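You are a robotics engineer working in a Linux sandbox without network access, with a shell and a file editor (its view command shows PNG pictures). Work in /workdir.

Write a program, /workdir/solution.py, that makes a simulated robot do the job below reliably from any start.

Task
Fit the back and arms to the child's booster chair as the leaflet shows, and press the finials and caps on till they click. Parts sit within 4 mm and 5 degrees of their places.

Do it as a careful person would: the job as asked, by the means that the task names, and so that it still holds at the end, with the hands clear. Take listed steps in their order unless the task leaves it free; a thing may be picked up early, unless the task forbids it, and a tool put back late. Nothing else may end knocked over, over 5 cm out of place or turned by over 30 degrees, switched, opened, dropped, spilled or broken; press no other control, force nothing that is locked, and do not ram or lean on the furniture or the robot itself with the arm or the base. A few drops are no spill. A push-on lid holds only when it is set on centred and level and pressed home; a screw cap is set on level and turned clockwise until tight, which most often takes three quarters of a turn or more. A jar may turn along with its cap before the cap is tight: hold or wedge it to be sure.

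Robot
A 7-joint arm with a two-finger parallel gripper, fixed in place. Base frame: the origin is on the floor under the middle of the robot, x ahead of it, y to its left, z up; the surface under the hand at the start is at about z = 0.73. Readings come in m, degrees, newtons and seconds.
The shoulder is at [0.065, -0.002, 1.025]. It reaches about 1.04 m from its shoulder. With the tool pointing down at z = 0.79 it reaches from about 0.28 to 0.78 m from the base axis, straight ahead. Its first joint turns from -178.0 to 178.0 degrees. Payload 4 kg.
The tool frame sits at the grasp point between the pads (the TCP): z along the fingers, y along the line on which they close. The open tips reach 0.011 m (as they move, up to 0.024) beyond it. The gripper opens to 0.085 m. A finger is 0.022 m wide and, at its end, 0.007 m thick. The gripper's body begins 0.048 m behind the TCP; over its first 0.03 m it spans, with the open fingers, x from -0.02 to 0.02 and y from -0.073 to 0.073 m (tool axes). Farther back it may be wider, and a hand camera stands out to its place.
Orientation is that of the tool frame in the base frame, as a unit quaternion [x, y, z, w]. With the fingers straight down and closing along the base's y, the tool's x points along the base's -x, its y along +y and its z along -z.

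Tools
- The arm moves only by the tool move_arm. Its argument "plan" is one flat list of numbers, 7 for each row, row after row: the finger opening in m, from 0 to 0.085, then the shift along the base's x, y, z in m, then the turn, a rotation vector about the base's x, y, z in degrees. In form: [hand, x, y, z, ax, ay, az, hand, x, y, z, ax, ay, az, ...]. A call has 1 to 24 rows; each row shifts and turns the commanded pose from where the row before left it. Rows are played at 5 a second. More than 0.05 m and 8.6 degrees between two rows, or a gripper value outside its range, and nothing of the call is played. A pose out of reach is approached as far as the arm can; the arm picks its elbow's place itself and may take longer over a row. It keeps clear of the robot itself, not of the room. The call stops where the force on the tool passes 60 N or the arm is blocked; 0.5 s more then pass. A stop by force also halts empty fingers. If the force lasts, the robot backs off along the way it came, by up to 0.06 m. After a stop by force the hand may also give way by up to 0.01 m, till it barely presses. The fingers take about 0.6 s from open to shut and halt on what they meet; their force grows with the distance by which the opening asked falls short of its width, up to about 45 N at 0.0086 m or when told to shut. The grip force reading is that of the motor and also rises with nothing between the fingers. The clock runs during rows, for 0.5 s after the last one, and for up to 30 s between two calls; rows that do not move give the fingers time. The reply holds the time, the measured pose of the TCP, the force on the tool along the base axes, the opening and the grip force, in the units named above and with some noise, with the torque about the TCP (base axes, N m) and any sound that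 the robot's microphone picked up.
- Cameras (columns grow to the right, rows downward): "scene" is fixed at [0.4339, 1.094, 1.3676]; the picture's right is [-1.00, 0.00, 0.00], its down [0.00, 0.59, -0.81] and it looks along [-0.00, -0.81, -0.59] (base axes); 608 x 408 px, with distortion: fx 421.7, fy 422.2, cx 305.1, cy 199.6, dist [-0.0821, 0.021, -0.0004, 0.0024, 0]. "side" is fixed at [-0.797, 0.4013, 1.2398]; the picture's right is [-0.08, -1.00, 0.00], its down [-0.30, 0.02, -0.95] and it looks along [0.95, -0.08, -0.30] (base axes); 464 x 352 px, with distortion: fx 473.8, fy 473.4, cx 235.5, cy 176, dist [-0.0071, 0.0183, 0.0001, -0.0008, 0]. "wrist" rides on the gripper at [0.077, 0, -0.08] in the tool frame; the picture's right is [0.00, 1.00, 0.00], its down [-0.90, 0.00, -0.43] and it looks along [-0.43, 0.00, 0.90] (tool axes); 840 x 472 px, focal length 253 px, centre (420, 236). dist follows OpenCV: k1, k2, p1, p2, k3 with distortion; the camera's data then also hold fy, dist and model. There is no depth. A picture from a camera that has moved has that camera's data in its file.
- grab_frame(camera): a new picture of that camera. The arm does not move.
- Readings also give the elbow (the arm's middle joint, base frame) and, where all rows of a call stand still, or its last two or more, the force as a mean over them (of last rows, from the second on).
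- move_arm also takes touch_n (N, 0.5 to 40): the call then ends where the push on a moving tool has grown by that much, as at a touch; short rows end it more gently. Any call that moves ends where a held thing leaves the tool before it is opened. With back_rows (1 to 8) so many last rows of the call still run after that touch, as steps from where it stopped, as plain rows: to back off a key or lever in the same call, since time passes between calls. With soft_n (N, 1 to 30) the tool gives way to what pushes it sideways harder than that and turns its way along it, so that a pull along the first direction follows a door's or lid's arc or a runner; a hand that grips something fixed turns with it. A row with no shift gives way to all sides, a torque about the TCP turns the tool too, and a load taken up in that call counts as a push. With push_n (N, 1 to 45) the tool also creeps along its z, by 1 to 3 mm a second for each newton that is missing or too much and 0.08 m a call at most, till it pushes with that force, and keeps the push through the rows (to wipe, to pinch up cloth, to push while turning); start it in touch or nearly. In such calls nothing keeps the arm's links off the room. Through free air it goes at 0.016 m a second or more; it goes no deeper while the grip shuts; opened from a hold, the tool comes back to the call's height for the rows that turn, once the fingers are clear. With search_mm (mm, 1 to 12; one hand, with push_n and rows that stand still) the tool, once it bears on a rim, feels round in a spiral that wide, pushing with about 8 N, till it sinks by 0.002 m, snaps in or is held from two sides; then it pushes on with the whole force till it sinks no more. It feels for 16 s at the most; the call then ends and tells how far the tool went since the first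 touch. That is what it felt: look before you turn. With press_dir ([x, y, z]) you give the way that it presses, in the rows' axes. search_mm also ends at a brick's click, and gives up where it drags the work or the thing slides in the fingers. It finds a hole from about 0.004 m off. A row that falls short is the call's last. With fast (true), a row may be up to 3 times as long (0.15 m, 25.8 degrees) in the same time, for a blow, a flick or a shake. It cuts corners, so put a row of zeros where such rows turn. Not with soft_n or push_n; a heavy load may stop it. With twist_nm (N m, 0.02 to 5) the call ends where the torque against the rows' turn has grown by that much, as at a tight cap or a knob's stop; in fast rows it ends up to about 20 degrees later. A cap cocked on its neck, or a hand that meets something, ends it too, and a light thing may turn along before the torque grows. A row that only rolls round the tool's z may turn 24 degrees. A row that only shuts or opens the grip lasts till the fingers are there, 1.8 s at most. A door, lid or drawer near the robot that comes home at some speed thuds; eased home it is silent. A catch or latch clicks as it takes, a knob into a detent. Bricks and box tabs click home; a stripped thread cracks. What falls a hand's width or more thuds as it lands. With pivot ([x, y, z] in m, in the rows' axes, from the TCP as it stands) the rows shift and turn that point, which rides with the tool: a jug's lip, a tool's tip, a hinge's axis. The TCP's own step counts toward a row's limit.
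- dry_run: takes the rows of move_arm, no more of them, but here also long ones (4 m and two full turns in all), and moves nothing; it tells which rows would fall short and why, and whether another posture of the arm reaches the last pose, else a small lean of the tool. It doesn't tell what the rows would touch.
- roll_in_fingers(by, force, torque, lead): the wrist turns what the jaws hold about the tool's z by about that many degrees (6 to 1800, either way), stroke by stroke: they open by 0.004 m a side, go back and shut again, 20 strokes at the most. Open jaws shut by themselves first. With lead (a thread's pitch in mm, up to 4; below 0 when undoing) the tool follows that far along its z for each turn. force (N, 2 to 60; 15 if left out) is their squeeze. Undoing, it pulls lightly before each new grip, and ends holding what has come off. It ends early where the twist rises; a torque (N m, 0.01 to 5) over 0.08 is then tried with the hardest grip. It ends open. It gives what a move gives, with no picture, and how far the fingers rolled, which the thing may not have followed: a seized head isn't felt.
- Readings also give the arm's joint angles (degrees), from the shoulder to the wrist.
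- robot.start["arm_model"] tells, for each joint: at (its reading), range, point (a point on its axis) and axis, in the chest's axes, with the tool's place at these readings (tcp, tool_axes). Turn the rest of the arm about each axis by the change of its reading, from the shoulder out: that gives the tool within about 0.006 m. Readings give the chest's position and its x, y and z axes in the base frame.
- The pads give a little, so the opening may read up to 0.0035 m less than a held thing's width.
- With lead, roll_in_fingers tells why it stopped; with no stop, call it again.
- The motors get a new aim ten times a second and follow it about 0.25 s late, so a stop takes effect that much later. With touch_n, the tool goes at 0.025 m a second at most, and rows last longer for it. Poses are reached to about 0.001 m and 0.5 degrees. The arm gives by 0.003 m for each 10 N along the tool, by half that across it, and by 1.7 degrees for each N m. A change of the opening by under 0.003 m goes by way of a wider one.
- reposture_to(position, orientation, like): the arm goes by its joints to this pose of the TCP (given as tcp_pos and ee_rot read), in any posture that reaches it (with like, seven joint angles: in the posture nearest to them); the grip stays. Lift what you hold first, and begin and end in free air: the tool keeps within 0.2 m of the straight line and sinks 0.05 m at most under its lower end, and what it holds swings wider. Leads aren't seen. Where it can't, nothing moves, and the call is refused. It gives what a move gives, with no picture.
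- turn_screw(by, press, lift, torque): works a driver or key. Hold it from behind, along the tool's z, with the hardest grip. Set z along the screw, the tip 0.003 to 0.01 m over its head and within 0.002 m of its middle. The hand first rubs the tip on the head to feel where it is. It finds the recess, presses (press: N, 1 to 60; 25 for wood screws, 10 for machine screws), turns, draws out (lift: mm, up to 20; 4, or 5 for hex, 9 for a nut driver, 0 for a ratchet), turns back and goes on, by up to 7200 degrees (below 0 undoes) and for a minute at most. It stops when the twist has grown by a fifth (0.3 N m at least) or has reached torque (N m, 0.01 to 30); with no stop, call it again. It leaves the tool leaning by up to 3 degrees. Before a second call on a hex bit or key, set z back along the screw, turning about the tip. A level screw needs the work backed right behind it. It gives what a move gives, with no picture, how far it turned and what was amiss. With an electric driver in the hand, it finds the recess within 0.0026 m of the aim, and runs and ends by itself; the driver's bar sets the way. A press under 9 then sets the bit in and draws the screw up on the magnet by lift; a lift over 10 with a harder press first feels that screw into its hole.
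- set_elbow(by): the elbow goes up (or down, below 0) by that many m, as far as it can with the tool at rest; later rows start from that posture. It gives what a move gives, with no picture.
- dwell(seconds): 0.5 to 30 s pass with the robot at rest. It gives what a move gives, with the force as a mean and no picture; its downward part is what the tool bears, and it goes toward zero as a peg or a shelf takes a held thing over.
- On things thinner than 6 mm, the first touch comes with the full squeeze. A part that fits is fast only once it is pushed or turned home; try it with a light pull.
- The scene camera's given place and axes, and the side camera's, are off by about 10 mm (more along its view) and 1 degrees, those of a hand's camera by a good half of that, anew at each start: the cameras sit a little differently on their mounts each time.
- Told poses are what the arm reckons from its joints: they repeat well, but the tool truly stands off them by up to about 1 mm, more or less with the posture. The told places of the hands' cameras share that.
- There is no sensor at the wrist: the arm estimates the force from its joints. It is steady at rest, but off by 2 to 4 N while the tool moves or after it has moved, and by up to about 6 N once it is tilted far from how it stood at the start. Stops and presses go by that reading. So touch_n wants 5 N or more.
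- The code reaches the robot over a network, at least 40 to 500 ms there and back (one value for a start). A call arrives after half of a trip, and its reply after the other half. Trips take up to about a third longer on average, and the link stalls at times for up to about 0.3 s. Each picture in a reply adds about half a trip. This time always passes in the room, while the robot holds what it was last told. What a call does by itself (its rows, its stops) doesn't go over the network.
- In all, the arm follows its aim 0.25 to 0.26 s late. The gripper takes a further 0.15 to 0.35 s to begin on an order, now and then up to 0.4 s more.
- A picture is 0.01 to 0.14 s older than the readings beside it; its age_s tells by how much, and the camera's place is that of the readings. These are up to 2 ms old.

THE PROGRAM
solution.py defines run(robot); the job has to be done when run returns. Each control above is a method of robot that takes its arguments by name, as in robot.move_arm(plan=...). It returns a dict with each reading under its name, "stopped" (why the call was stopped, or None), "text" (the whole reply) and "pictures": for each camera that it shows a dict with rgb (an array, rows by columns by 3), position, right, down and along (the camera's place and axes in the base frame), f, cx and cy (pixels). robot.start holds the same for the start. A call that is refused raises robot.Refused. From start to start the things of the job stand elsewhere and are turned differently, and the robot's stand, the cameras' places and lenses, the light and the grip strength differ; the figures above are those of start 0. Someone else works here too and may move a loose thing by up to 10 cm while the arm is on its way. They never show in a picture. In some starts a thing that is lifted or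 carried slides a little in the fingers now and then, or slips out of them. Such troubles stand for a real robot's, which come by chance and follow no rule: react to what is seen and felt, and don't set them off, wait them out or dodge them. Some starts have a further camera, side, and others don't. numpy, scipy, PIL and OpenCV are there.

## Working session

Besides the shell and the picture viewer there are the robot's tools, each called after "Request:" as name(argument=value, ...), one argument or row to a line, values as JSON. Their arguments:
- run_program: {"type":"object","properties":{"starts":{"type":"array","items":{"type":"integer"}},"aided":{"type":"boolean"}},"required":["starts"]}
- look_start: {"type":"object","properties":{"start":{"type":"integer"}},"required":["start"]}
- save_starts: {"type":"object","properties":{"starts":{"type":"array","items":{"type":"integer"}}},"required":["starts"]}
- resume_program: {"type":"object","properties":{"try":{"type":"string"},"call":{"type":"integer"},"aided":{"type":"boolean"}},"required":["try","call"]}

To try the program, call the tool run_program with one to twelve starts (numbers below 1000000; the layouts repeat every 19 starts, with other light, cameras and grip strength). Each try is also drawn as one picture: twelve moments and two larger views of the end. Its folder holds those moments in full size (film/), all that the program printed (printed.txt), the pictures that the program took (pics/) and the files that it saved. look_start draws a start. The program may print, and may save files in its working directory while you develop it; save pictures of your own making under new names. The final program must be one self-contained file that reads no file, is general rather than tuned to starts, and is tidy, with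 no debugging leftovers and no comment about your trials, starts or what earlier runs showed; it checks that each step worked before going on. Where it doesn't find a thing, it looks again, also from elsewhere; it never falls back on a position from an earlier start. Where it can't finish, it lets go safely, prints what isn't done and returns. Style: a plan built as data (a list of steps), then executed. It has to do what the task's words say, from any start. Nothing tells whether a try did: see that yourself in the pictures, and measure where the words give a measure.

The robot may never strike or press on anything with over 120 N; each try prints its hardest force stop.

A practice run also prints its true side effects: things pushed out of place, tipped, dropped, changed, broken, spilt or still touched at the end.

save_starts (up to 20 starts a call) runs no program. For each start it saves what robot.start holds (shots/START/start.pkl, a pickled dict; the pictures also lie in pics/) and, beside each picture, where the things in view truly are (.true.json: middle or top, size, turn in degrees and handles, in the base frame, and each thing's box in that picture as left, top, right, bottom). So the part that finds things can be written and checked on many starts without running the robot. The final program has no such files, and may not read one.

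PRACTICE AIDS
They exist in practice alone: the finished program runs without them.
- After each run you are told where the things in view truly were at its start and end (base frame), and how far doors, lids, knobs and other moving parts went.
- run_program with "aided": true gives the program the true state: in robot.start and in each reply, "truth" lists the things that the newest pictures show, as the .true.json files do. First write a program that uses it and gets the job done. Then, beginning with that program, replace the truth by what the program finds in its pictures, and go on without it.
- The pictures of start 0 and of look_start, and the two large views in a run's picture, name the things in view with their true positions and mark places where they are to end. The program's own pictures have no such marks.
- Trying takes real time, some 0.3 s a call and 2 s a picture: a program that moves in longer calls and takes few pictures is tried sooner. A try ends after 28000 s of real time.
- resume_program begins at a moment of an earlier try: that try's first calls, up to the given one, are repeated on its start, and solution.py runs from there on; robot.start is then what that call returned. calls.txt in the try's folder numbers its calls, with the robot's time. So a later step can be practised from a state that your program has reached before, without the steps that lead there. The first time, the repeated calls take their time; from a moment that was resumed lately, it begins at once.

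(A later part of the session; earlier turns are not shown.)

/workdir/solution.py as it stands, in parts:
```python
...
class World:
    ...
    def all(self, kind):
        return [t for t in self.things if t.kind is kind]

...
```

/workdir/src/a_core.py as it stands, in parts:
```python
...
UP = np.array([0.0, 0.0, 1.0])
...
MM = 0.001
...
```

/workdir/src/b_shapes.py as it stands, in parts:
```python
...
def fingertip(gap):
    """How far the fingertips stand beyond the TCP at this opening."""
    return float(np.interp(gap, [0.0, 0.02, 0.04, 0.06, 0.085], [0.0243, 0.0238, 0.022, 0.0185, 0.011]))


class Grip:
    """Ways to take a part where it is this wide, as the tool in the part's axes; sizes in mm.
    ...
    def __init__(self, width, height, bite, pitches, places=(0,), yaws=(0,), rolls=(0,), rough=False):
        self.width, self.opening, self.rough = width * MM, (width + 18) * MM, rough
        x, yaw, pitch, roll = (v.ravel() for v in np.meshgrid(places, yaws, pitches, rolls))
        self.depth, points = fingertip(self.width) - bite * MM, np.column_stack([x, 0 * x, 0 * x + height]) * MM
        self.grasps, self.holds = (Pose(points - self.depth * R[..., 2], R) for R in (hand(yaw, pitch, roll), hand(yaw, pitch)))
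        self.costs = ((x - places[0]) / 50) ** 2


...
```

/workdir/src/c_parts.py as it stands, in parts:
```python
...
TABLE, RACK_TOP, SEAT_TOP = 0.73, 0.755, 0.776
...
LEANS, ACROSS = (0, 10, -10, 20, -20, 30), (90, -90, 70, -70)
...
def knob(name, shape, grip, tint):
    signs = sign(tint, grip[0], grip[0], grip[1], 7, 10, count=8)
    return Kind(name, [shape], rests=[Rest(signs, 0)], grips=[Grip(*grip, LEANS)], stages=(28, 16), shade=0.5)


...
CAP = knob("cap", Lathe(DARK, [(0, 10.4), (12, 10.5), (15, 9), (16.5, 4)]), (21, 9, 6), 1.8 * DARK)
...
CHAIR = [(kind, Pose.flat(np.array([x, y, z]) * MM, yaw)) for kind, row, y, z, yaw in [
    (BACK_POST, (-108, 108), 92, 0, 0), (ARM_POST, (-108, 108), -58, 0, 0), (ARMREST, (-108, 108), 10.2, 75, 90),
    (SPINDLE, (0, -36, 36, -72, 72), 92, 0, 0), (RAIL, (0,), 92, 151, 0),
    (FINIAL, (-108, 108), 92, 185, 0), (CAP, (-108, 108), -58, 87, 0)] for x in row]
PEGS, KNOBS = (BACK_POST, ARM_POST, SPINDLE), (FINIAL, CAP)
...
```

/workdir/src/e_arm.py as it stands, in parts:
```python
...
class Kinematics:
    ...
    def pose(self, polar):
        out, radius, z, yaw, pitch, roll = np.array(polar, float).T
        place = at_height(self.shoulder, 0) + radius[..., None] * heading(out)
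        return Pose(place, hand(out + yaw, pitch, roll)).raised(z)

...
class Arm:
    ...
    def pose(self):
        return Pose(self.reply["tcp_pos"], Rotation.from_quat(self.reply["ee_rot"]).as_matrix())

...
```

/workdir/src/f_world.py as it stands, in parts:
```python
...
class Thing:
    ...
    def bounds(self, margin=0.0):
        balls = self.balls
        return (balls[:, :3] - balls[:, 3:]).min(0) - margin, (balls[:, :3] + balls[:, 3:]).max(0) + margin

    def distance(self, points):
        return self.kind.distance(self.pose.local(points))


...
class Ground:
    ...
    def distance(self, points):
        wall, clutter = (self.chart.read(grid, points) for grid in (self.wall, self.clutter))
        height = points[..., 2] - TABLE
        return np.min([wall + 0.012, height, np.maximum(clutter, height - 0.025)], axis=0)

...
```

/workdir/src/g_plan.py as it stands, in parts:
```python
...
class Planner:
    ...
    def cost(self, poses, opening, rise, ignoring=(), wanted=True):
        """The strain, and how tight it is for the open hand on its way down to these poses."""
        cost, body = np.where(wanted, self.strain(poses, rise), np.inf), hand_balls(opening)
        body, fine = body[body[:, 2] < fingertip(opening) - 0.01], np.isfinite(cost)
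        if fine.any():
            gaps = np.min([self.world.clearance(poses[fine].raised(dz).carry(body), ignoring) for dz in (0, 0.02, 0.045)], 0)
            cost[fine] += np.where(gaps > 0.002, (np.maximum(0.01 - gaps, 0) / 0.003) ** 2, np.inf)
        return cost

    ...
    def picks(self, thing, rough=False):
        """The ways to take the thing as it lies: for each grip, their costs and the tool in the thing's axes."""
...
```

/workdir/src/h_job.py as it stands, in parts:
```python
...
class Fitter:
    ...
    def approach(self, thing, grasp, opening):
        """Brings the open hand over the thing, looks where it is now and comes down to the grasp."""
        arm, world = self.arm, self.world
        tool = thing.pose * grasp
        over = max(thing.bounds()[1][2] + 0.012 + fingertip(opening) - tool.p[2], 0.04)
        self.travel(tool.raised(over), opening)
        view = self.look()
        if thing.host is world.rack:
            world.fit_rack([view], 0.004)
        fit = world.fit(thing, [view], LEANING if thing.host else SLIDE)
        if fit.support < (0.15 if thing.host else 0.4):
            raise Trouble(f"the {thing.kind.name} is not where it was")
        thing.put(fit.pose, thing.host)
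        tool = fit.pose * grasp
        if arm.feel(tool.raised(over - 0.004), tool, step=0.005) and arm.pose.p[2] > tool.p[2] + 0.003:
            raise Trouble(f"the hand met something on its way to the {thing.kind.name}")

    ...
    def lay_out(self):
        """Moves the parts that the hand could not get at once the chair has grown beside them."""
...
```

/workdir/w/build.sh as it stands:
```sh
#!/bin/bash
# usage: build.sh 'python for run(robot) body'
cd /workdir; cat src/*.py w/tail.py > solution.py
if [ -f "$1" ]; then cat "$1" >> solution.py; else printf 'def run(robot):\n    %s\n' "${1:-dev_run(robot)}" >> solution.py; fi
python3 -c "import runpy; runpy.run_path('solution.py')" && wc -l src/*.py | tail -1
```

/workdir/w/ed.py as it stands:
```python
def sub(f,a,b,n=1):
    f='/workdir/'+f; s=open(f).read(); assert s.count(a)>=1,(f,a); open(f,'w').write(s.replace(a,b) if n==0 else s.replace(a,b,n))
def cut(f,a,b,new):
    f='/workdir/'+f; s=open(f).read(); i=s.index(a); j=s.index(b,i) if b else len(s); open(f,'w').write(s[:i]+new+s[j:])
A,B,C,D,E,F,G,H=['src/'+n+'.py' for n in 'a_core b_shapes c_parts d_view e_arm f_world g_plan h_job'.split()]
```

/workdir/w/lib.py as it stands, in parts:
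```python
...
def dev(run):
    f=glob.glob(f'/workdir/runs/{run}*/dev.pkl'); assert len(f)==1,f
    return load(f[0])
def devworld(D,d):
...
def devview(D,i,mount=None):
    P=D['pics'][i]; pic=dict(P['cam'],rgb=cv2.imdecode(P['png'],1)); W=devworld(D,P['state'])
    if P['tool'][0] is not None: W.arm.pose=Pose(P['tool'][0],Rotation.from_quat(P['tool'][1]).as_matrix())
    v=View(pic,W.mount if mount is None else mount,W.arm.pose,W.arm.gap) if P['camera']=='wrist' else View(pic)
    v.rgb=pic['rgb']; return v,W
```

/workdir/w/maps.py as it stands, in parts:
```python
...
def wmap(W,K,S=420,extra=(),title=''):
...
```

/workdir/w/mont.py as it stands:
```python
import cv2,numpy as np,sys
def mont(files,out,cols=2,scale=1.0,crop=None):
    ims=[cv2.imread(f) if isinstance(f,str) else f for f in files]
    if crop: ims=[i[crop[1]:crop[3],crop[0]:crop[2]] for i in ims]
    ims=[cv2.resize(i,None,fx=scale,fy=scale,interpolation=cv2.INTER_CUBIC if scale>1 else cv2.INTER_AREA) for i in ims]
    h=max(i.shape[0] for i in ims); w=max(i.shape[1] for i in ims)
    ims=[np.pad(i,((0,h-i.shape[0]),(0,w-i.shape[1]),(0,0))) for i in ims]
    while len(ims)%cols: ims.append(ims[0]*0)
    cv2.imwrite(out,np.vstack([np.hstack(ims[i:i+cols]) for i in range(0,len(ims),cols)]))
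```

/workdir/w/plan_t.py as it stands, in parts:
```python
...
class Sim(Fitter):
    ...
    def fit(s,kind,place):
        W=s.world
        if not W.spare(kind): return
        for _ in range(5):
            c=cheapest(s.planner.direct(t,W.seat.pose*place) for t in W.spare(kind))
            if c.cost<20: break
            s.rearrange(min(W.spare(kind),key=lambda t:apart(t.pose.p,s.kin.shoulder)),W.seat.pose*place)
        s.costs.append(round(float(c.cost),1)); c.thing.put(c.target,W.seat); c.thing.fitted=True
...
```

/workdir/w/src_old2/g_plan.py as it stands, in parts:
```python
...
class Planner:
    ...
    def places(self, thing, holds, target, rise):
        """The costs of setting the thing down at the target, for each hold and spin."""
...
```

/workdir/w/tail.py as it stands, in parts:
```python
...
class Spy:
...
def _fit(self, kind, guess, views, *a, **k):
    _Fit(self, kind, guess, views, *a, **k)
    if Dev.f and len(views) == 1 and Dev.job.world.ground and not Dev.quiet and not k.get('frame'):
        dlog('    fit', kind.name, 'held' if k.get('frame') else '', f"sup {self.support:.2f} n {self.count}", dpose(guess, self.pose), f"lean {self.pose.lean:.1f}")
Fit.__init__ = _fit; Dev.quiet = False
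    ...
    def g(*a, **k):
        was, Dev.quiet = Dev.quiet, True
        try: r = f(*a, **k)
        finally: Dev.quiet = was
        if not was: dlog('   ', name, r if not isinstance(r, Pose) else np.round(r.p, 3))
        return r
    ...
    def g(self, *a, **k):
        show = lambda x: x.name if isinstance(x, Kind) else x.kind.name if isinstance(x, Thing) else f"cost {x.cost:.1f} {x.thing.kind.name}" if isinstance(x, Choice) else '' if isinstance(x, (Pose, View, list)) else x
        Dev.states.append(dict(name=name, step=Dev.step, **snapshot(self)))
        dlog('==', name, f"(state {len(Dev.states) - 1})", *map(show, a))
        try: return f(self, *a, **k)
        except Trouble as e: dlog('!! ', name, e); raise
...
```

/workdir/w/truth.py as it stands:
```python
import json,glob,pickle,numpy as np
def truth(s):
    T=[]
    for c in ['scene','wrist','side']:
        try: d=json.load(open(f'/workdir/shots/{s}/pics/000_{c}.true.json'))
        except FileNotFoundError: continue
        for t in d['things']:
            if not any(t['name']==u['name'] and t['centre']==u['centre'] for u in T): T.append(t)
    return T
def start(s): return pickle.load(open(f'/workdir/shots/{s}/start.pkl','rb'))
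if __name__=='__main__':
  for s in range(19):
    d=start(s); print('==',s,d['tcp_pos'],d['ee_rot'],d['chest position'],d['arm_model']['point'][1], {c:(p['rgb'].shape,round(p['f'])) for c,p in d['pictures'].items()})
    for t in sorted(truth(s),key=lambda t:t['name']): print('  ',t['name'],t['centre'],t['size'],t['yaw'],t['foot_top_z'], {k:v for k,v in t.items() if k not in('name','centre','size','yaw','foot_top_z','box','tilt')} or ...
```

```bash
cd /workdir/w; cat > t.py <<'E'
from ed import *
sub(F,"np.maximum(clutter, height - 0.025)]","np.hypot(np.maximum(clutter, 0), np.maximum(height - 0.02, 0))]")
sub(B,"(width + 18) * MM","(width + 15) * MM")
E
python3 t.py; python3 plan_t.py 2 9 13 17 0 11 1 3; ./build.sh
```

```text
2 1s 3s [0.7, 0.4, 0.2, 0.2, 3.5, 6.1, 0.1, 0.3, 0.3, 1.2, 0.4, 2.0, 1.3, 0.8, 0.0, 0.7] 
9 1s 3s [0.3, 0.3, 0.2, 0.2, 1.2, 3.9, 0.1, 0.3, 0.3, 0.6, 0.5, 5.9, 0.2, 1.1, 0.0, 0.3] 
13 5s 8s [0.3, 0.3, 0.2, 0.2, 1.8, 3.2, 0.1, 0.2, 0.2, 0.2, 1.7, 6.0, 0.0, 0.4, 0.0, 0.0] take finial 0 [-6. -0. -0.]; take cap 0 [-7. -0. -0.]; pull seat 120 pitch 16 z19 c0.4
17 4s 7s [0.6, 0.6, 0.2, 0.2, 2.1, 3.6, 0.1, 0.1, 0.1, 1.6, 0.1, 1.1, 0.3, 0.0, 0.0, 0.8] take finial 1 [ 6. -0. -0.]; take cap 0 [-3. -0. -0.]; pull seat 100 pitch 12 z19 c0.2
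0 3s 5s [0.3, 0.6, 0.2, 0.2, 1.1, 4.2, 0.2, 0.4, 0.3, 0.5, 0.6, 6.4, 0.5, 1.0, 0.0, 0.0] take cap 0 [ 2. -0. -0.]; pull seat 35 pitch 16 z19 c0.3
11 1s 4s [0.4, 0.3, 0.2, 0.2, 4.1, 5.5, 0.1, 0.3, 0.3, 0.7, 0.4, 4.0, 0.3, 0.0, 0.0, 0.0] take finial 0 [-19.  -0.  -0.]
1 2s 5s [0.4, 0.3, 0.2, 0.2, 3.0, 2.0, 0.1, 0.1, 0.2, 1.9, 0.2, 1.1, 0.6, 1.2, 0.0, 1.3] take finial 1 [-12.  -0.  -0.]; pull seat 25 pitch 20 z20 c0.6
3 4s 6s [0.5, 0.6, 0.2, 0.2, 1.1, 1.7, 0.1, 0.3, 0.3, 0.5, 0.5, 2.3, 0.3, 0.6, 0.0, 1.1] take finial 1 [-5. -0. -0.]; take finial 1 [-5. -0. -0.]; pull seat 50 pitch -0 z17 c0.0
 1551 total
```

Request:
run_program(
  starts=[2,9,5,12,42,54],
  aided=true,
)

```text
start 2: the program ran to its end; ended at 58 s after 22 calls; force stops 0; side effects: booster back post1 is still touched; picture: runs/020_start2/film.png
truly, at the start (base frame, m): booster chair seat middle [0.34, 0.482, 0.759], turned -45.0 degrees; chair back post middle [0.574, 0.41, 0.844], turned -44.0 degrees; chair back post middle [0.54, 0.443, 0.844], turned -44.0 degrees; chair arm post middle [0.435, 0.266, 0.795], turned -44.0 degrees; chair arm post middle [0.401, 0.3, 0.795], turned -44.0 degrees; chair spindle middle [0.539, 0.374, 0.826], turned -44.0 degrees; chair spindle middle [0.505, 0.407, 0.826], turned -44.0 degrees; chair spindle middle [0.505, 0.338, 0.826], turned -44.0 degrees; chair spindle middle [0.47, 0.371, 0.826], turned -44.0 degrees; chair spindle middle [0.47, 0.302, 0.826], turned -44.0 degrees; chair armrest middle [0.325, 0.713, 0.736], turned -52.0 degrees; chair armrest middle [0.255, 0.757, 0.736], turned -47.0 degrees; red crest rail middle [0.596, 0.294, 0.747], turned 59.0 degrees; red chair finial middle [0.192, 0.58, 0.741], turned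 86.0 degrees; red chair finial middle [0.277, 0.279, 0.741], turned -107.0 degrees; dark armrest cap middle [0.434, 0.638, 0.738], turned -125.0 degrees
truly, at the end (base frame, m): booster chair seat middle [0.34, 0.482, 0.759], turned -45.0 degrees; chair back post middle [0.574, 0.41, 0.844], turned -44.0 degrees; chair back post middle [0.329, 0.622, 0.904], turned 0.0 degrees; chair arm post middle [0.435, 0.266, 0.795], turned -44.0 degrees; chair arm post middle [0.401, 0.3, 0.795], turned -44.0 degrees; chair spindle middle [0.539, 0.374, 0.826], turned -44.0 degrees; chair spindle middle [0.505, 0.407, 0.826], turned -44.0 degrees; chair spindle middle [0.505, 0.338, 0.826], turned -44.0 degrees; chair spindle middle [0.47, 0.371, 0.826], turned -44.0 degrees; chair spindle middle [0.47, 0.302, 0.826], turned -44.0 degrees; chair armrest middle [0.325, 0.713, 0.736], turned -52.0 degrees; chair armrest middle [0.255, 0.757, 0.736], turned -47.0 degrees; red crest rail middle [0.596, 0.294, 0.747], turned 59.0 degrees; red chair finial middle [0.192, 0.58, 0.741], turned 86.0 degrees; red chair finial middle [0.277, 0.279, 0.741], turned -107.0 degrees; dark armrest cap middle [0.434, 0.638, 0.738], turned -125.0 degrees
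failed at step 3 57.8 AttributeError("'Assembly' object has no attribute 'name'")

start 9: the program ran to its end; ended at 57 s after 23 calls; force stops 0; side effects: booster back post0 is still touched; picture: runs/020_start9/film.png
truly, at the start (base frame, m): booster chair seat middle [0.415, 0.397, 0.759], turned -43.0 degrees; chair back post middle [0.627, 0.268, 0.844], turned -45.0 degrees; chair back post middle [0.594, 0.302, 0.844], turned -45.0 degrees; chair arm post middle [0.485, 0.127, 0.795], turned -45.0 degrees; chair arm post middle [0.451, 0.162, 0.795], turned -45.0 degrees; chair spindle middle [0.592, 0.233, 0.826], turned -45.0 degrees; chair spindle middle [0.558, 0.267, 0.826], turned -45.0 degrees; chair spindle middle [0.556, 0.198, 0.826], turned -45.0 degrees; chair spindle middle [0.522, 0.232, 0.826], turned -45.0 degrees; chair spindle middle [0.521, 0.162, 0.826], turned -45.0 degrees; chair armrest middle [0.376, 0.621, 0.736], turned -54.0 degrees; chair armrest middle [0.238, 0.607, 0.736], turned -47.0 degrees; red crest rail middle [0.712, 0.219, 0.747], turned 41.0 degrees; red chair finial middle [0.122, 0.454, 0.741], turned 143.0 degrees; red chair finial middle [0.596, 0.463, 0.741], turned -124.0 degrees; dark armrest cap middle [0.211, 0.485, 0.738], turned 87.0 degrees
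truly, at the end (base frame, m): booster chair seat middle [0.415, 0.397, 0.759], turned -43.0 degrees; chair back post middle [0.399, 0.539, 0.905], turned 17.0 degrees; chair back post middle [0.594, 0.302, 0.844], turned -45.0 degrees; chair arm post middle [0.485, 0.127, 0.795], turned -45.0 degrees; chair arm post middle [0.451, 0.162, 0.795], turned -45.0 degrees; chair spindle middle [0.592, 0.233, 0.826], turned -45.0 degrees; chair spindle middle [0.558, 0.267, 0.826], turned -45.0 degrees; chair spindle middle [0.556, 0.198, 0.826], turned -45.0 degrees; chair spindle middle [0.522, 0.232, 0.826], turned -45.0 degrees; chair spindle middle [0.521, 0.162, 0.826], turned -45.0 degrees; chair armrest middle [0.376, 0.621, 0.736], turned -54.0 degrees; chair armrest middle [0.238, 0.607, 0.736], turned -47.0 degrees; red crest rail middle [0.712, 0.219, 0.747], turned 41.0 degrees; red chair finial middle [0.122, 0.454, 0.741], turned 143.0 degrees; red chair finial middle [0.596, 0.463, 0.741], turned -124.0 degrees; dark armrest cap middle [0.211, 0.485, 0.738], turned 87.0 degrees
failed at step 3 56.4 AttributeError("'Assembly' object has no attribute 'name'")

start 5: the program ran to its end; ended at 166 s after 82 calls; force stops 0; side effects: booster back post1 is still touched; picture: runs/020_start5/film.png
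truly, at the start (base frame, m): booster chair seat middle [0.459, 0.592, 0.759], turned -124.0 degrees; chair back post middle [0.633, 0.449, 0.844], turned -42.0 degrees; chair back post middle [0.598, 0.481, 0.844], turned -42.0 degrees; chair arm post middle [0.5, 0.299, 0.795], turned -42.0 degrees; chair arm post middle [0.464, 0.331, 0.795], turned -42.0 degrees; chair spindle middle [0.6, 0.411, 0.826], turned -42.0 degrees; chair spindle middle [0.564, 0.443, 0.826], turned -42.0 degrees; chair spindle middle [0.567, 0.374, 0.826], turned -42.0 degrees; chair spindle middle [0.531, 0.406, 0.826], turned -42.0 degrees; chair spindle middle [0.533, 0.337, 0.826], turned -42.0 degrees; chair armrest middle [0.148, 0.675, 0.736], turned 77.0 degrees; chair armrest middle [0.305, 0.774, 0.736], turned -62.0 degrees; red crest rail middle [0.685, 0.383, 0.747], turned -144.0 degrees; red chair finial middle [0.283, 0.444, 0.741], turned -151.0 degrees; red chair finial middle [0.404, 0.297, 0.741], turned 108.0 degrees; dark armrest cap middle [0.232, 0.488, 0.738], turned -164.0 degrees
truly, at the end (base frame, m): booster chair seat middle [0.372, 0.457, 0.759], turned -123.0 degrees; chair back post middle [0.633, 0.449, 0.844], turned -42.0 degrees; chair back post middle [0.508, 0.499, 0.905], turned -18.0 degrees; chair arm post middle [0.5, 0.299, 0.795], turned -42.0 degrees; chair arm post middle [0.464, 0.331, 0.795], turned -42.0 degrees; chair spindle middle [0.6, 0.411, 0.826], turned -42.0 degrees; chair spindle middle [0.564, 0.443, 0.826], turned -42.0 degrees; chair spindle middle [0.567, 0.374, 0.826], turned -42.0 degrees; chair spindle middle [0.531, 0.406, 0.826], turned -42.0 degrees; chair spindle middle [0.533, 0.337, 0.826], turned -42.0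 degrees; chair armrest middle [0.148, 0.675, 0.736], turned 77.0 degrees; chair armrest middle [0.305, 0.774, 0.736], turned -62.0 degrees; red crest rail middle [0.685, 0.383, 0.747], turned -144.0 degrees; red chair finial middle [0.184, 0.542, 0.741], turned -136.0 degrees; red chair finial middle [0.558, 0.244, 0.741], turned 73.0 degrees; dark armrest cap middle [0.129, 0.576, 0.738], turned -156.0 degrees
failed at step 3 166.0 AttributeError("'Assembly' object has no attribute 'name'")

start 12: the program ran to its end; ended at 109 s after 58 calls; force stops 0; side effects: none; picture: runs/020_start12/film.png
truly, at the start (base frame, m): booster chair seat middle [0.431, 0.424, 0.759], turned -121.0 degrees; chair back post middle [0.662, 0.314, 0.844], turned -44.0 degrees; chair back post middle [0.627, 0.347, 0.844], turned -44.0 degrees; chair arm post middle [0.523, 0.17, 0.795], turned -44.0 degrees; chair arm post middle [0.488, 0.203, 0.795], turned -44.0 degrees; chair spindle middle [0.627, 0.278, 0.826], turned -44.0 degrees; chair spindle middle [0.593, 0.311, 0.826], turned -44.0 degrees; chair spindle middle [0.592, 0.242, 0.826], turned -44.0 degrees; chair spindle middle [0.558, 0.275, 0.826], turned -44.0 degrees; chair spindle middle [0.558, 0.206, 0.826], turned -44.0 degrees; chair armrest middle [0.656, 0.509, 0.736], turned -122.0 degrees; chair armrest middle [0.384, 0.662, 0.736], turned 151.0 degrees; red crest rail middle [0.689, 0.253, 0.747], turned -141.0 degrees; red chair finial middle [0.189, 0.517, 0.741], turned -54.0 degrees; red chair finial middle [0.203, 0.443, 0.741], turned -40.0 degrees; dark armrest cap middle [0.358, 0.237, 0.738], turned 51.0 degrees
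truly, at the end (base frame, m): booster chair seat middle [0.383, 0.394, 0.759], turned -121.0 degrees; chair back post middle [0.662, 0.314, 0.844], turned -44.0 degrees; chair back post middle [0.627, 0.347, 0.844], turned -44.0 degrees; chair arm post middle [0.523, 0.17, 0.795], turned -44.0 degrees; chair arm post middle [0.488, 0.203, 0.795], turned -44.0 degrees; chair spindle middle [0.627, 0.278, 0.826], turned -44.0 degrees; chair spindle middle [0.593, 0.311, 0.826], turned -44.0 degrees; chair spindle middle [0.592, 0.242, 0.826], turned -44.0 degrees; chair spindle middle [0.558, 0.275, 0.826], turned -44.0 degrees; chair spindle middle [0.558, 0.206, 0.826], turned -44.0 degrees; chair armrest middle [0.622, 0.461, 0.736], turned -122.0 degrees; chair armrest middle [0.384, 0.662, 0.736], turned 151.0 degrees; red crest rail middle [0.689, 0.253, 0.747], turned -141.0 degrees; red chair finial middle [0.189, 0.517, 0.741], turned -54.0 degrees; red chair finial middle [0.203, 0.443, 0.741], turned -40.0 degrees; dark armrest cap middle [0.358, 0.237, 0.738], turned 51.0 degrees
Trying to lay the parts out within reach: the cap is not where it was.
Trying to lay the parts out within reach: there is no way to take the cap.
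Trying to lay the parts out within reach: there is no way to take the cap.
failed at step 2 108.2 Trouble('there is no way to take the cap')

start 42: the program ran to its end; ended at 139 s after 66 calls; force stops 0; side effects: booster back post1 is still touched; picture: runs/020_start42/film.png
truly, at the start (base frame, m): booster chair seat middle [0.411, 0.411, 0.759], turned -45.0 degrees; chair back post middle [0.652, 0.309, 0.844], turned -47.0 degrees; chair back post middle [0.62, 0.345, 0.844], turned -47.0 degrees; chair arm post middle [0.505, 0.174, 0.795], turned -47.0 degrees; chair arm post middle [0.473, 0.209, 0.795], turned -47.0 degrees; chair spindle middle [0.616, 0.275, 0.826], turned -47.0 degrees; chair spindle middle [0.583, 0.311, 0.826], turned -47.0 degrees; chair spindle middle [0.579, 0.241, 0.826], turned -47.0 degrees; chair spindle middle [0.546, 0.277, 0.826], turned -47.0 degrees; chair spindle middle [0.542, 0.208, 0.826], turned -47.0 degrees; chair armrest middle [0.565, 0.491, 0.736], turned -134.0 degrees; chair armrest middle [0.355, 0.65, 0.736], turned -75.0 degrees; red crest rail middle [0.667, 0.235, 0.747], turned 39.0 degrees; red chair finial middle [0.234, 0.36, 0.741], turned 40.0 degrees; red chair finial middle [0.285, 0.526, 0.741], turned -48.0 degrees; dark armrest cap middle [0.263, 0.304, 0.738], turned 91.0 degrees
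truly, at the end (base frame, m): booster chair seat middle [0.37, 0.369, 0.759], turned -45.0 degrees; chair back post middle [0.652, 0.309, 0.844], turned -47.0 degrees; chair back post middle [0.359, 0.512, 0.905], turned 15.0 degrees; chair arm post middle [0.505, 0.174, 0.795], turned -47.0 degrees; chair arm post middle [0.473, 0.209, 0.795], turned -47.0 degrees; chair spindle middle [0.616, 0.275, 0.826], turned -47.0 degrees; chair spindle middle [0.583, 0.311, 0.826], turned -47.0 degrees; chair spindle middle [0.579, 0.241, 0.826], turned -47.0 degrees; chair spindle middle [0.546, 0.277, 0.826], turned -47.0 degrees; chair spindle middle [0.542, 0.208, 0.826], turned -47.0 degrees; chair armrest middle [0.565, 0.491, 0.736], turned -134.0 degrees; chair armrest middle [0.355, 0.65, 0.736], turned -75.0 degrees; red crest rail middle [0.667, 0.235, 0.747], turned 39.0 degrees; red chair finial middle [0.21, 0.506, 0.741], turned 53.0 degrees; red chair finial middle [0.285, 0.526, 0.741], turned -48.0 degrees; dark armrest cap middle [0.166, 0.441, 0.738], turned 109.0 degrees
failed at step 3 139.0 AttributeError("'Assembly' object has no attribute 'name'")

start 54: the program ran to its end; ended at 123 s after 63 calls; force stops 0; side effects: booster back post1 is still touched; picture: runs/020_start54/film.png
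truly, at the start (base frame, m): booster chair seat middle [0.506, 0.364, 0.759], turned -47.0 degrees; chair back post middle [0.725, 0.26, 0.844], turned -43.0 degrees; chair back post middle [0.69, 0.292, 0.844], turned -43.0 degrees; chair arm post middle [0.589, 0.113, 0.795], turned -43.0 degrees; chair arm post middle [0.553, 0.146, 0.795], turned -43.0 degrees; chair spindle middle [0.691, 0.223, 0.826], turned -43.0 degrees; chair spindle middle [0.656, 0.256, 0.826], turned -43.0 degrees; chair spindle middle [0.657, 0.186, 0.826], turned -43.0 degrees; chair spindle middle [0.621, 0.219, 0.826], turned -43.0 degrees; chair spindle middle [0.623, 0.15, 0.826], turned -43.0 degrees; chair armrest middle [0.528, 0.698, 0.736], turned -46.0 degrees; chair armrest middle [0.641, 0.537, 0.736], turned -148.0 degrees; red crest rail middle [0.711, 0.119, 0.747], turned -138.0 degrees; red chair finial middle [0.301, 0.508, 0.741], turned -84.0 degrees; red chair finial middle [0.363, 0.289, 0.741], turned -1.0 degrees; dark armrest cap middle [0.468, 0.153, 0.738], turned -90.0 degrees
truly, at the end (base frame, m): booster chair seat middle [0.49, 0.349, 0.759], turned -47.0 degrees; chair back post middle [0.725, 0.26, 0.844], turned -43.0 degrees; chair back post middle [0.484, 0.491, 0.905], turned -18.0 degrees; chair arm post middle [0.589, 0.113, 0.795], turned -43.0 degrees; chair arm post middle [0.553, 0.146, 0.795], turned -43.0 degrees; chair spindle middle [0.691, 0.223, 0.826], turned -43.0 degrees; chair spindle middle [0.655, 0.256, 0.826], turned -43.0 degrees; chair spindle middle [0.657, 0.186, 0.826], turned -43.0 degrees; chair spindle middle [0.621, 0.219, 0.826], turned -43.0 degrees; chair spindle middle [0.623, 0.15, 0.826], turned -43.0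 degrees; chair armrest middle [0.528, 0.698, 0.736], turned -46.0 degrees; chair armrest middle [0.597, 0.508, 0.736], turned -148.0 degrees; red crest rail middle [0.711, 0.119, 0.747], turned -138.0 degrees; red chair finial middle [0.301, 0.508, 0.741], turned -84.0 degrees; red chair finial middle [0.312, 0.437, 0.741], turned 46.0 degrees; dark armrest cap middle [0.468, 0.153, 0.738], turned -90.0 degrees
failed at step 3 122.8 AttributeError("'Assembly' object has no attribute 'name'")
```

```bash
cd /workdir; sed -i "s/dlog('    fit', kind.name,/dlog('    fit', getattr(kind, 'name', 'chair'),/" w/tail.py; w/build.sh; grep -v "move\|PIC" runs/020_start12/dev.txt | cut -c1-170 | tail -40 | head -32
```

```text
 1551 total
[ 18  46.7] == recover (state 6)
[ 20  49.2] == search (state 7)
[ 30  63.0]     find_seat True
[ 30  63.0]     fit_rack 0.6650620963268673
[ 30  63.0] == lay_out (state 8)
[ 30  63.0] == rearrange (state 9) armrest  
[ 30  63.0] == pull (state 10) cost 10.3 armrest
[ 32  69.1]     fit armrest  sup 0.97 n 49 [-0.   1.8  0.   0.   0.  -0.3] lean 0.0
[ 36  78.9] == search (state 11)
[ 46  92.2]     fit_rack 0.6457837730623086
[ 46  92.2] == rearrange (state 12) cap  
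[ 46  92.2] !!  rearrange there is no way to take the cap
[ 46  92.2] !!  lay_out there is no way to take the cap
[ 46  92.2] == recover (state 13)
[ 48  96.2] == search (state 14)
[ 58 108.2]     fit_rack 0.6659691567388089
[ 58 108.2] == lay_out (state 15)
[ 58 108.2] == rearrange (state 16) cap  
[ 58 108.2] !!  rearrange there is no way to take the cap
[ 58 108.2] !!  lay_out there is no way to take the cap
[ 58 108.2] Traceback (most recent call last):
  File "solution.py", line 1652, in dev_run
    attempt(job, PLAN[Dev.step]._replace(action=getattr(Fitter, PLAN[Dev.step].action.__name__)))
    ~~~~~~~^^^^^^^^^^^^^^^^^^^^^^^^^^^^^^^^^^^^^^^^^^^^^^^^^^^^^^^^^^^^^^^^^^^^^^^^^^^^^^^^^^^^^^
  File "solution.py", line 1540, in attempt
    return step.action(fitter, *step.arguments)
           ~~~~~~~~~~~^^^^^^^^^^^^^^^^^^^^^^^^^
  File "solution.py", line 1635, in g
    try: return f(self, *a, **k)
                ~^^^^^^^^^^^^^^^
  File "solution.py", line 1424, in lay_out
    self.rearrange(thing, seat.pose * CHAIR[first][1], ghosts)
```

```bash
cd /workdir; grep -v "PIC" runs/020_start12/dev.txt | cut -c1-200 | head -42 | tail -34; cd w; cat > t.py <<'E'
from lib import *
from maps import wmap
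D=dev('020_start12'); ims=[]
for i in (5,9,12):
    W=devworld(D,D['states'][i]); ims.append(wmap(W,W.kin,S=600,title=str(i)))
    print(i,[(t.kind.name,np.round(t.pose.p[:2],3)) for t in W.things if t.kind in KNOBS])
v,W=devview(D,6); a=cv2.resize(v.rgb[...,::-1],(900,506)); v,W=devview(D,0); b=cv2.resize(v.rgb[...,::-1],(900,506))
cv2.imwrite('o.png',np.vstack([np.hstack(ims),np.hstack([a,b])]))
E
python3 t.py
```

```text
[ 11  22.8]   move 3  [0.4094 1.0802] [71  0 16  0] F [1.1, -0.5, -0.5] T [0.19, 0.29, 0.01] gap 0.0
[ 13  26.0]   move 11  [0.5328 1.0089] [ 49 -70   0   0] F [1.0, 1.2, -0.3] T [-0.14, 0.14, -0.07] gap 0.0
[ 14  26.0]     find_seat True
[ 14  26.0]     find_rack True
[ 15  33.6]   move 17  [0.5639 0.9091] [49 60  0  0] F [-0.1, 0.4, 0.4] T [0.05, 0.01, -0.07] gap 85.2
[ 16  33.6]     fit_rack 0.6712314168184932
[ 16  33.6]     find_loose [0.689 0.251 0.73 ]
[ 16  33.6]     find_loose [0.656 0.506 0.73 ]
[ 16  33.6]     find_loose [0.386 0.658 0.73 ]
[ 16  33.6]     find_loose [0.191 0.515 0.73 ]
[ 16  33.6]     find_loose [0.203 0.441 0.73 ]
[ 16  33.6]     find_loose [0.564 0.073 0.73 ]
[ 16  33.6]     find_loose [0.358 0.235 0.73 ]
[ 16  33.6] == draw_seat_near (state 1)
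[ 16  33.6] == lay_out (state 2)
[ 16  33.6] == rearrange (state 3) armrest  
[ 16  33.6] == rearrange (state 4) cap  
[ 16  33.6] == take (state 5) cost 0.1 cap
[ 17  46.7]   move 9  [0.381  0.7986] [38  7  1  0] F [2.9, 2.4, 2.6] T [0.44, 0.29, -0.23] gap 36.4
[ 18  46.7]     fit cap  sup 0.40 n 37 [-0.3  1.1  0.   0.   0.   0. ] lean 0.0
[ 18  46.7] !!  take the cap is not where it was
[ 18  46.7] !!  rearrange the cap is not where it was
[ 18  46.7] !!  rearrange the cap is not where it was
[ 18  46.7] !!  lay_out the cap is not where it was
[ 18  46.7] == recover (state 6)
[ 19  47.9]   move 1  [0.3785 0.7958] [38  7  0  0] F [1.0, 0.7, -1.7] T [0.18, 0.05, -0.18] gap 36.0
[ 20  49.2]   move 3  [0.3786 0.8498] [38  7  0  0] F [0.7, 1.3, 1.3] T [-0.05, -0.01, -0.23] gap 36.0
[ 20  49.2] == search (state 7)
[ 21  51.8]   move 6  [0.4093 1.0788] [29  0 15  0] F [0.7, 1.6, 0.5] T [-0.12, 0.1, -0.16] gap 0.0
[ 23  53.6]   move 4  [0.5503 1.0785] [32  0 30  0] F [1.1, -0.5, -0.3] T [-0.04, 0.01, -0.11] gap 0.0
[ 25  57.1]   move 8  [0.5487 1.0796] [69  0 30  0] F [1.4, -0.4, 0.2] T [-0.05, 0.09, -0.13] gap 0.0
[ 27  58.9]   move 4  [0.4088 1.0799] [71  0 15  0] F [1.4, 0.0, 1.7] T [0.13, 0.18, -0.1] gap 0.0
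[ 29  63.0]   move 12  [0.5993 1.0494] [ 49 -70   0   0] F [1.4, -0.7, 0.1] T [0.11, 0.2, -0.12] gap 0.0
[ 30  63.0]     find_seat True
5 [('finial', array([0.191, 0.515])), ('finial', array([0.203, 0.441])), ('cap', array([0.564, 0.073])), ('cap', array([0.358, 0.235]))]
9 [('finial', array([0.191, 0.515])), ('finial', array([0.204, 0.441])), ('cap', array([0.564, 0.073])), ('cap', array([0.358, 0.236]))]
12 [('finial', array([0.191, 0.515])), ('finial', array([0.204, 0.441])), ('cap', array([0.564, 0.073])), ('cap', array([0.359, 0.235]))]
```

View /workdir/w/o.png

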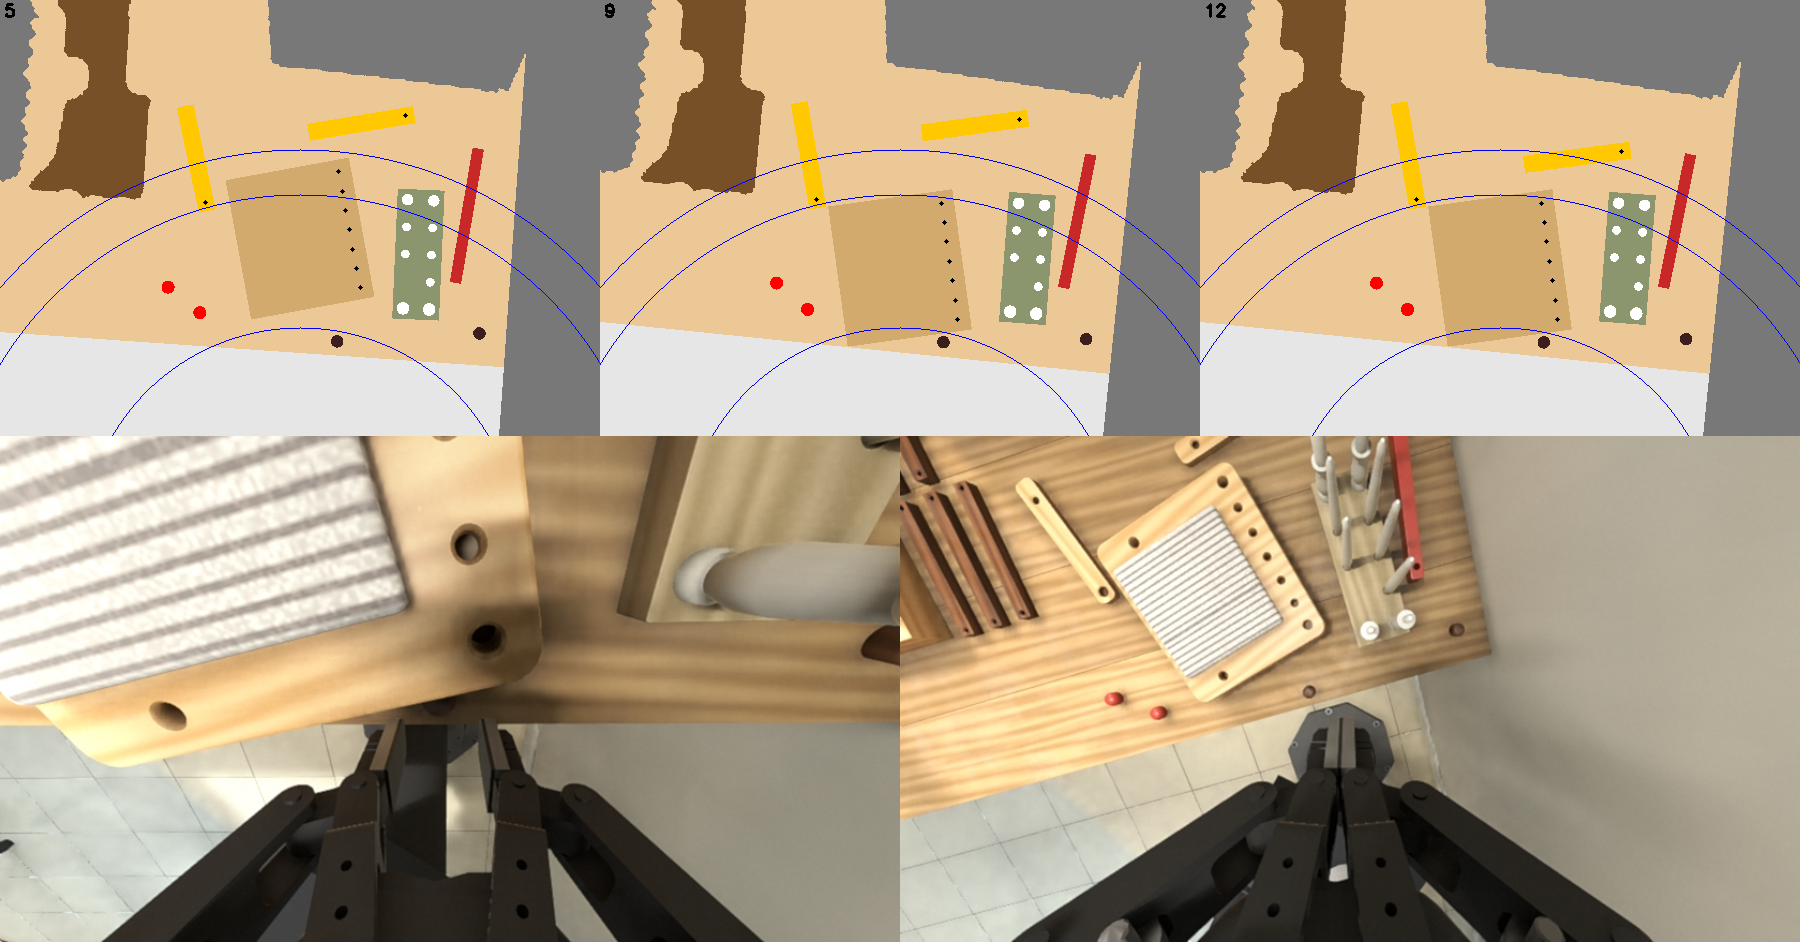

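```bash
cd /workdir/w; cat > t.py <<'E'
from ed import *
sub(H,"over = max(thing.bounds()[1][2] + 0.012 + fingertip(opening) - tool.p[2], 0.04)","over = max(thing.bounds()[1][2], SEAT_TOP + 0.012) + 0.012 + fingertip(opening) - tool.p[2]")
sub(G,"for dz in (0, 0.02, 0.045)], 0)","for dz in (0, 0.02, 0.04, 0.065)], 0)")
sub(C,"grips=[Grip(*grip, LEANS)], stages=(28, 16), shade=0.5)","stages=(28, 16), shade=0.5,\n                grips=[Grip(*grip, LEANS), Grip(*grip, LEANS[:3], (-7, 7), rough=True)])")
sub(B,"self.costs = ((x - places[0]) / 50) ** 2","self.costs = (x / 50) ** 2 + rough")
E
python3 t.py; cat > t.py <<'E'
from plan_t import *
D=dev('020_start12'); W=devworld(D,D['states'][12]); P=Planner(W,W.kin)
t=W.all(CAP)[1]; print(W.seat.distance(t.pose.p+0.01*UP),[(g.rough,c) for g,c,*_ in P.picks(t,True)])
S=Sim(W,W.kin); S.costs=[]
S.lay_out()
for k,p in CHAIR: S.fit(k,p)
print(S.costs,S.log)
E
python3 t.py; python3 plan_t.py
```

```text
0.017267288387468105 [(True, array([4.96087573, 6.4053329 ]))]
[0.6, 0.6, 0.2, 0.2, 2.2, 2.5, 0.1, 0.1, 0.2, 1.5, 0.2, 1.1, 0.1, 0.0, 0.1, 0.5] ['take cap 5 [22. -0. -0.]']
0 3s 5s [0.3, 0.6, 0.2, 0.2, 1.0, 4.3, 0.2, 0.4, 0.3, 0.5, 0.6, 6.4, 0.5, 1.0, 0.0, 0.0] take cap 0 [ 2. -0. -0.]; pull seat 35 pitch 16 z19 c0.3
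1 3s 6s [0.4, 0.3, 0.2, 0.2, 3.0, 1.9, 0.1, 0.1, 0.2, 1.9, 0.2, 1.1, 0.6, 1.2, 0.0, 1.3] take finial 1 [-12.  -0.  -0.]; pull seat 25 pitch 20 z20 c0.6
2 1s 4s [0.7, 0.4, 0.2, 0.2, 3.5, 6.0, 0.1, 0.3, 0.3, 1.2, 0.4, 2.0, 1.3, 0.8, 0.0, 0.7] 
3 5s 8s [0.5, 0.6, 0.2, 0.2, 1.0, 1.5, 0.1, 0.3, 0.3, 0.5, 0.5, 2.3, 0.3, 0.6, 0.0, 1.1] take finial 1 [-5. -0. -0.]; take finial 1 [-5. -0. -0.]; pull seat 50 pitch -0 z17 c0.0
4 7s 10s [0.4, 0.6, 0.2, 0.2, 1.2, 2.2, 0.1, 0.3, 0.4, 0.6, 0.5, 1.5, 0.0, 1.3, 0.0, 0.0] take finial 0 [-4. -0. -0.]; take cap 1 [ -7. -10.  -0.]; take cap 0 [ 4. -0. -0.]; pull seat 65 pitch -0 z17 c0.0
5 10s 13s [1.4, 1.5, 0.2, 0.2, 3.2, 4.1, 0.2, 0.2, 0.2, 1.9, 1.2, 1.3, 0.3, 0.0, 0.0, 0.0] take finial 0 [-3. -0. -0.]; take finial 0 [19. -0. -0.]; take cap 0 [ 4. -0. -0.]; pull seat 165 pitch 24 z20 c4.3
6 6s 10s [0.7, 0.6, 0.2, 0.2, 5.8, 3.8, 0.2, 0.2, 0.2, 1.9, 0.2, 1.1, 0.3, 0.0, 0.0, 0.3] take finial 0 [-7. -0. -0.]; take cap 0 [-4. -0. -0.]; pull seat 115 pitch 16 z19 c0.4
7 6s 9s [0.7, 1.5, 0.2, 0.2, 1.0, 1.7, 0.1, 0.4, 0.3, 1.7, 1.8, 3.4, 0.7, 1.6, 0.0, 0.3] take finial 1 [ 6. -0. -0.]; take cap 2 [  6. -10.  -0.]; pull seat 100 pitch 12 z19 c0.2
8 1s 4s [0.7, 0.6, 0.2, 0.2, 1.6, 9.4, 0.2, 0.3, 0.3, 0.6, 0.5, 1.6, 0.3, 0.0, 0.0, 0.3] 
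9 1s 4s [0.3, 0.3, 0.2, 0.2, 1.1, 3.7, 0.1, 0.3, 0.3, 0.6, 0.5, 5.9, 0.2, 1.1, 0.0, 0.3] 
10 2s 6s [0.7, 0.6, 0.2, 0.2, 2.0, 1.0, 0.5, 0.7, 0.6, 1.3, 0.7, 5.7, 0.3, 0.9, 0.0, 0.1] take finial 1 [-0. 10. -0.]; take armrest 7 [-18.  10.  -0.]
11 1s 7s [0.4, 0.3, 0.2, 0.2, 4.0, 5.4, 0.1, 0.3, 0.3, 0.7, 0.4, 4.0, 0.5, 0.2, 0.0, 0.0] take finial 8 [-63. -10.  -0.]
12 7s 10s [0.6, 0.6, 0.2, 0.2, 1.7, 2.8, 0.2, 0.1, 0.2, 1.4, 0.2, 1.1, 0.0, 0.0, 0.0, 0.5] pull armrest 10 pitch 24 z20 c21.6; take cap 0 [ 6. -0. -0.]; pull seat 65 pitch -0 z17 c0.0; pull armrest 65 pitch 24 z20 c9.3
13 7s 10s [0.3, 0.3, 0.2, 0.2, 1.7, 3.0, 0.1, 0.2, 0.2, 0.2, 1.7, 6.0, 0.0, 0.4, 0.0, 0.0] take finial 0 [-6. -0. -0.]; take cap 0 [-7. -0. -0.]; pull seat 120 pitch 16 z19 c0.4
14 2s 5s [0.7, 0.6, 0.2, 0.2, 2.3, 9.4, 0.1, 0.3, 0.4, 0.6, 0.6, 1.5, 0.1, 0.0, 0.0, 0.1] pull armrest 30 pitch 20 z20 c15.6
15 5s 7s [0.7, 0.6, 0.4, 0.2, 2.5, 3.6, 0.2, 0.2, 0.2, 1.7, 0.2, 5.4, 0.5, 0.2, 1.1, 1.1] take finial 1 [ 7. -0. -0.]; pull seat 125 pitch 24 z20 c0.9
16 4s 7s [0.6, 0.7, 0.2, 0.2, 1.9, 9.9, 0.1, 0.4, 0.3, 0.5, 1.1, 2.4, 0.3, 0.5, 0.0, 0.7] take finial 1 [ 1. -0. -0.]; pull seat 25 pitch -0 z17 c0.0; pull armrest 60 pitch 24 z20 c9.8
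17 6s 9s [0.6, 0.6, 0.2, 0.2, 2.0, 3.4, 0.1, 0.1, 0.1, 1.6, 0.1, 1.1, 0.3, 0.0, 0.0, 0.8] take finial 1 [ 6. -0. -0.]; take cap 0 [-3. -0. -0.]; pull seat 100 pitch 12 z19 c0.2
18 2s 6s [0.7, 0.3, 0.2, 0.2, 1.9, 1.9, 0.2, 0.4, 0.3, 1.3, 0.4, 2.4, 0.8, 0.5, 0.0, 0.0] pull seat 30 pitch -0 z17 c0.0; take armrest 9 [61. 30. -0.]
```

```bash
cd /workdir; w/build.sh
```

```text
 1552 total
```

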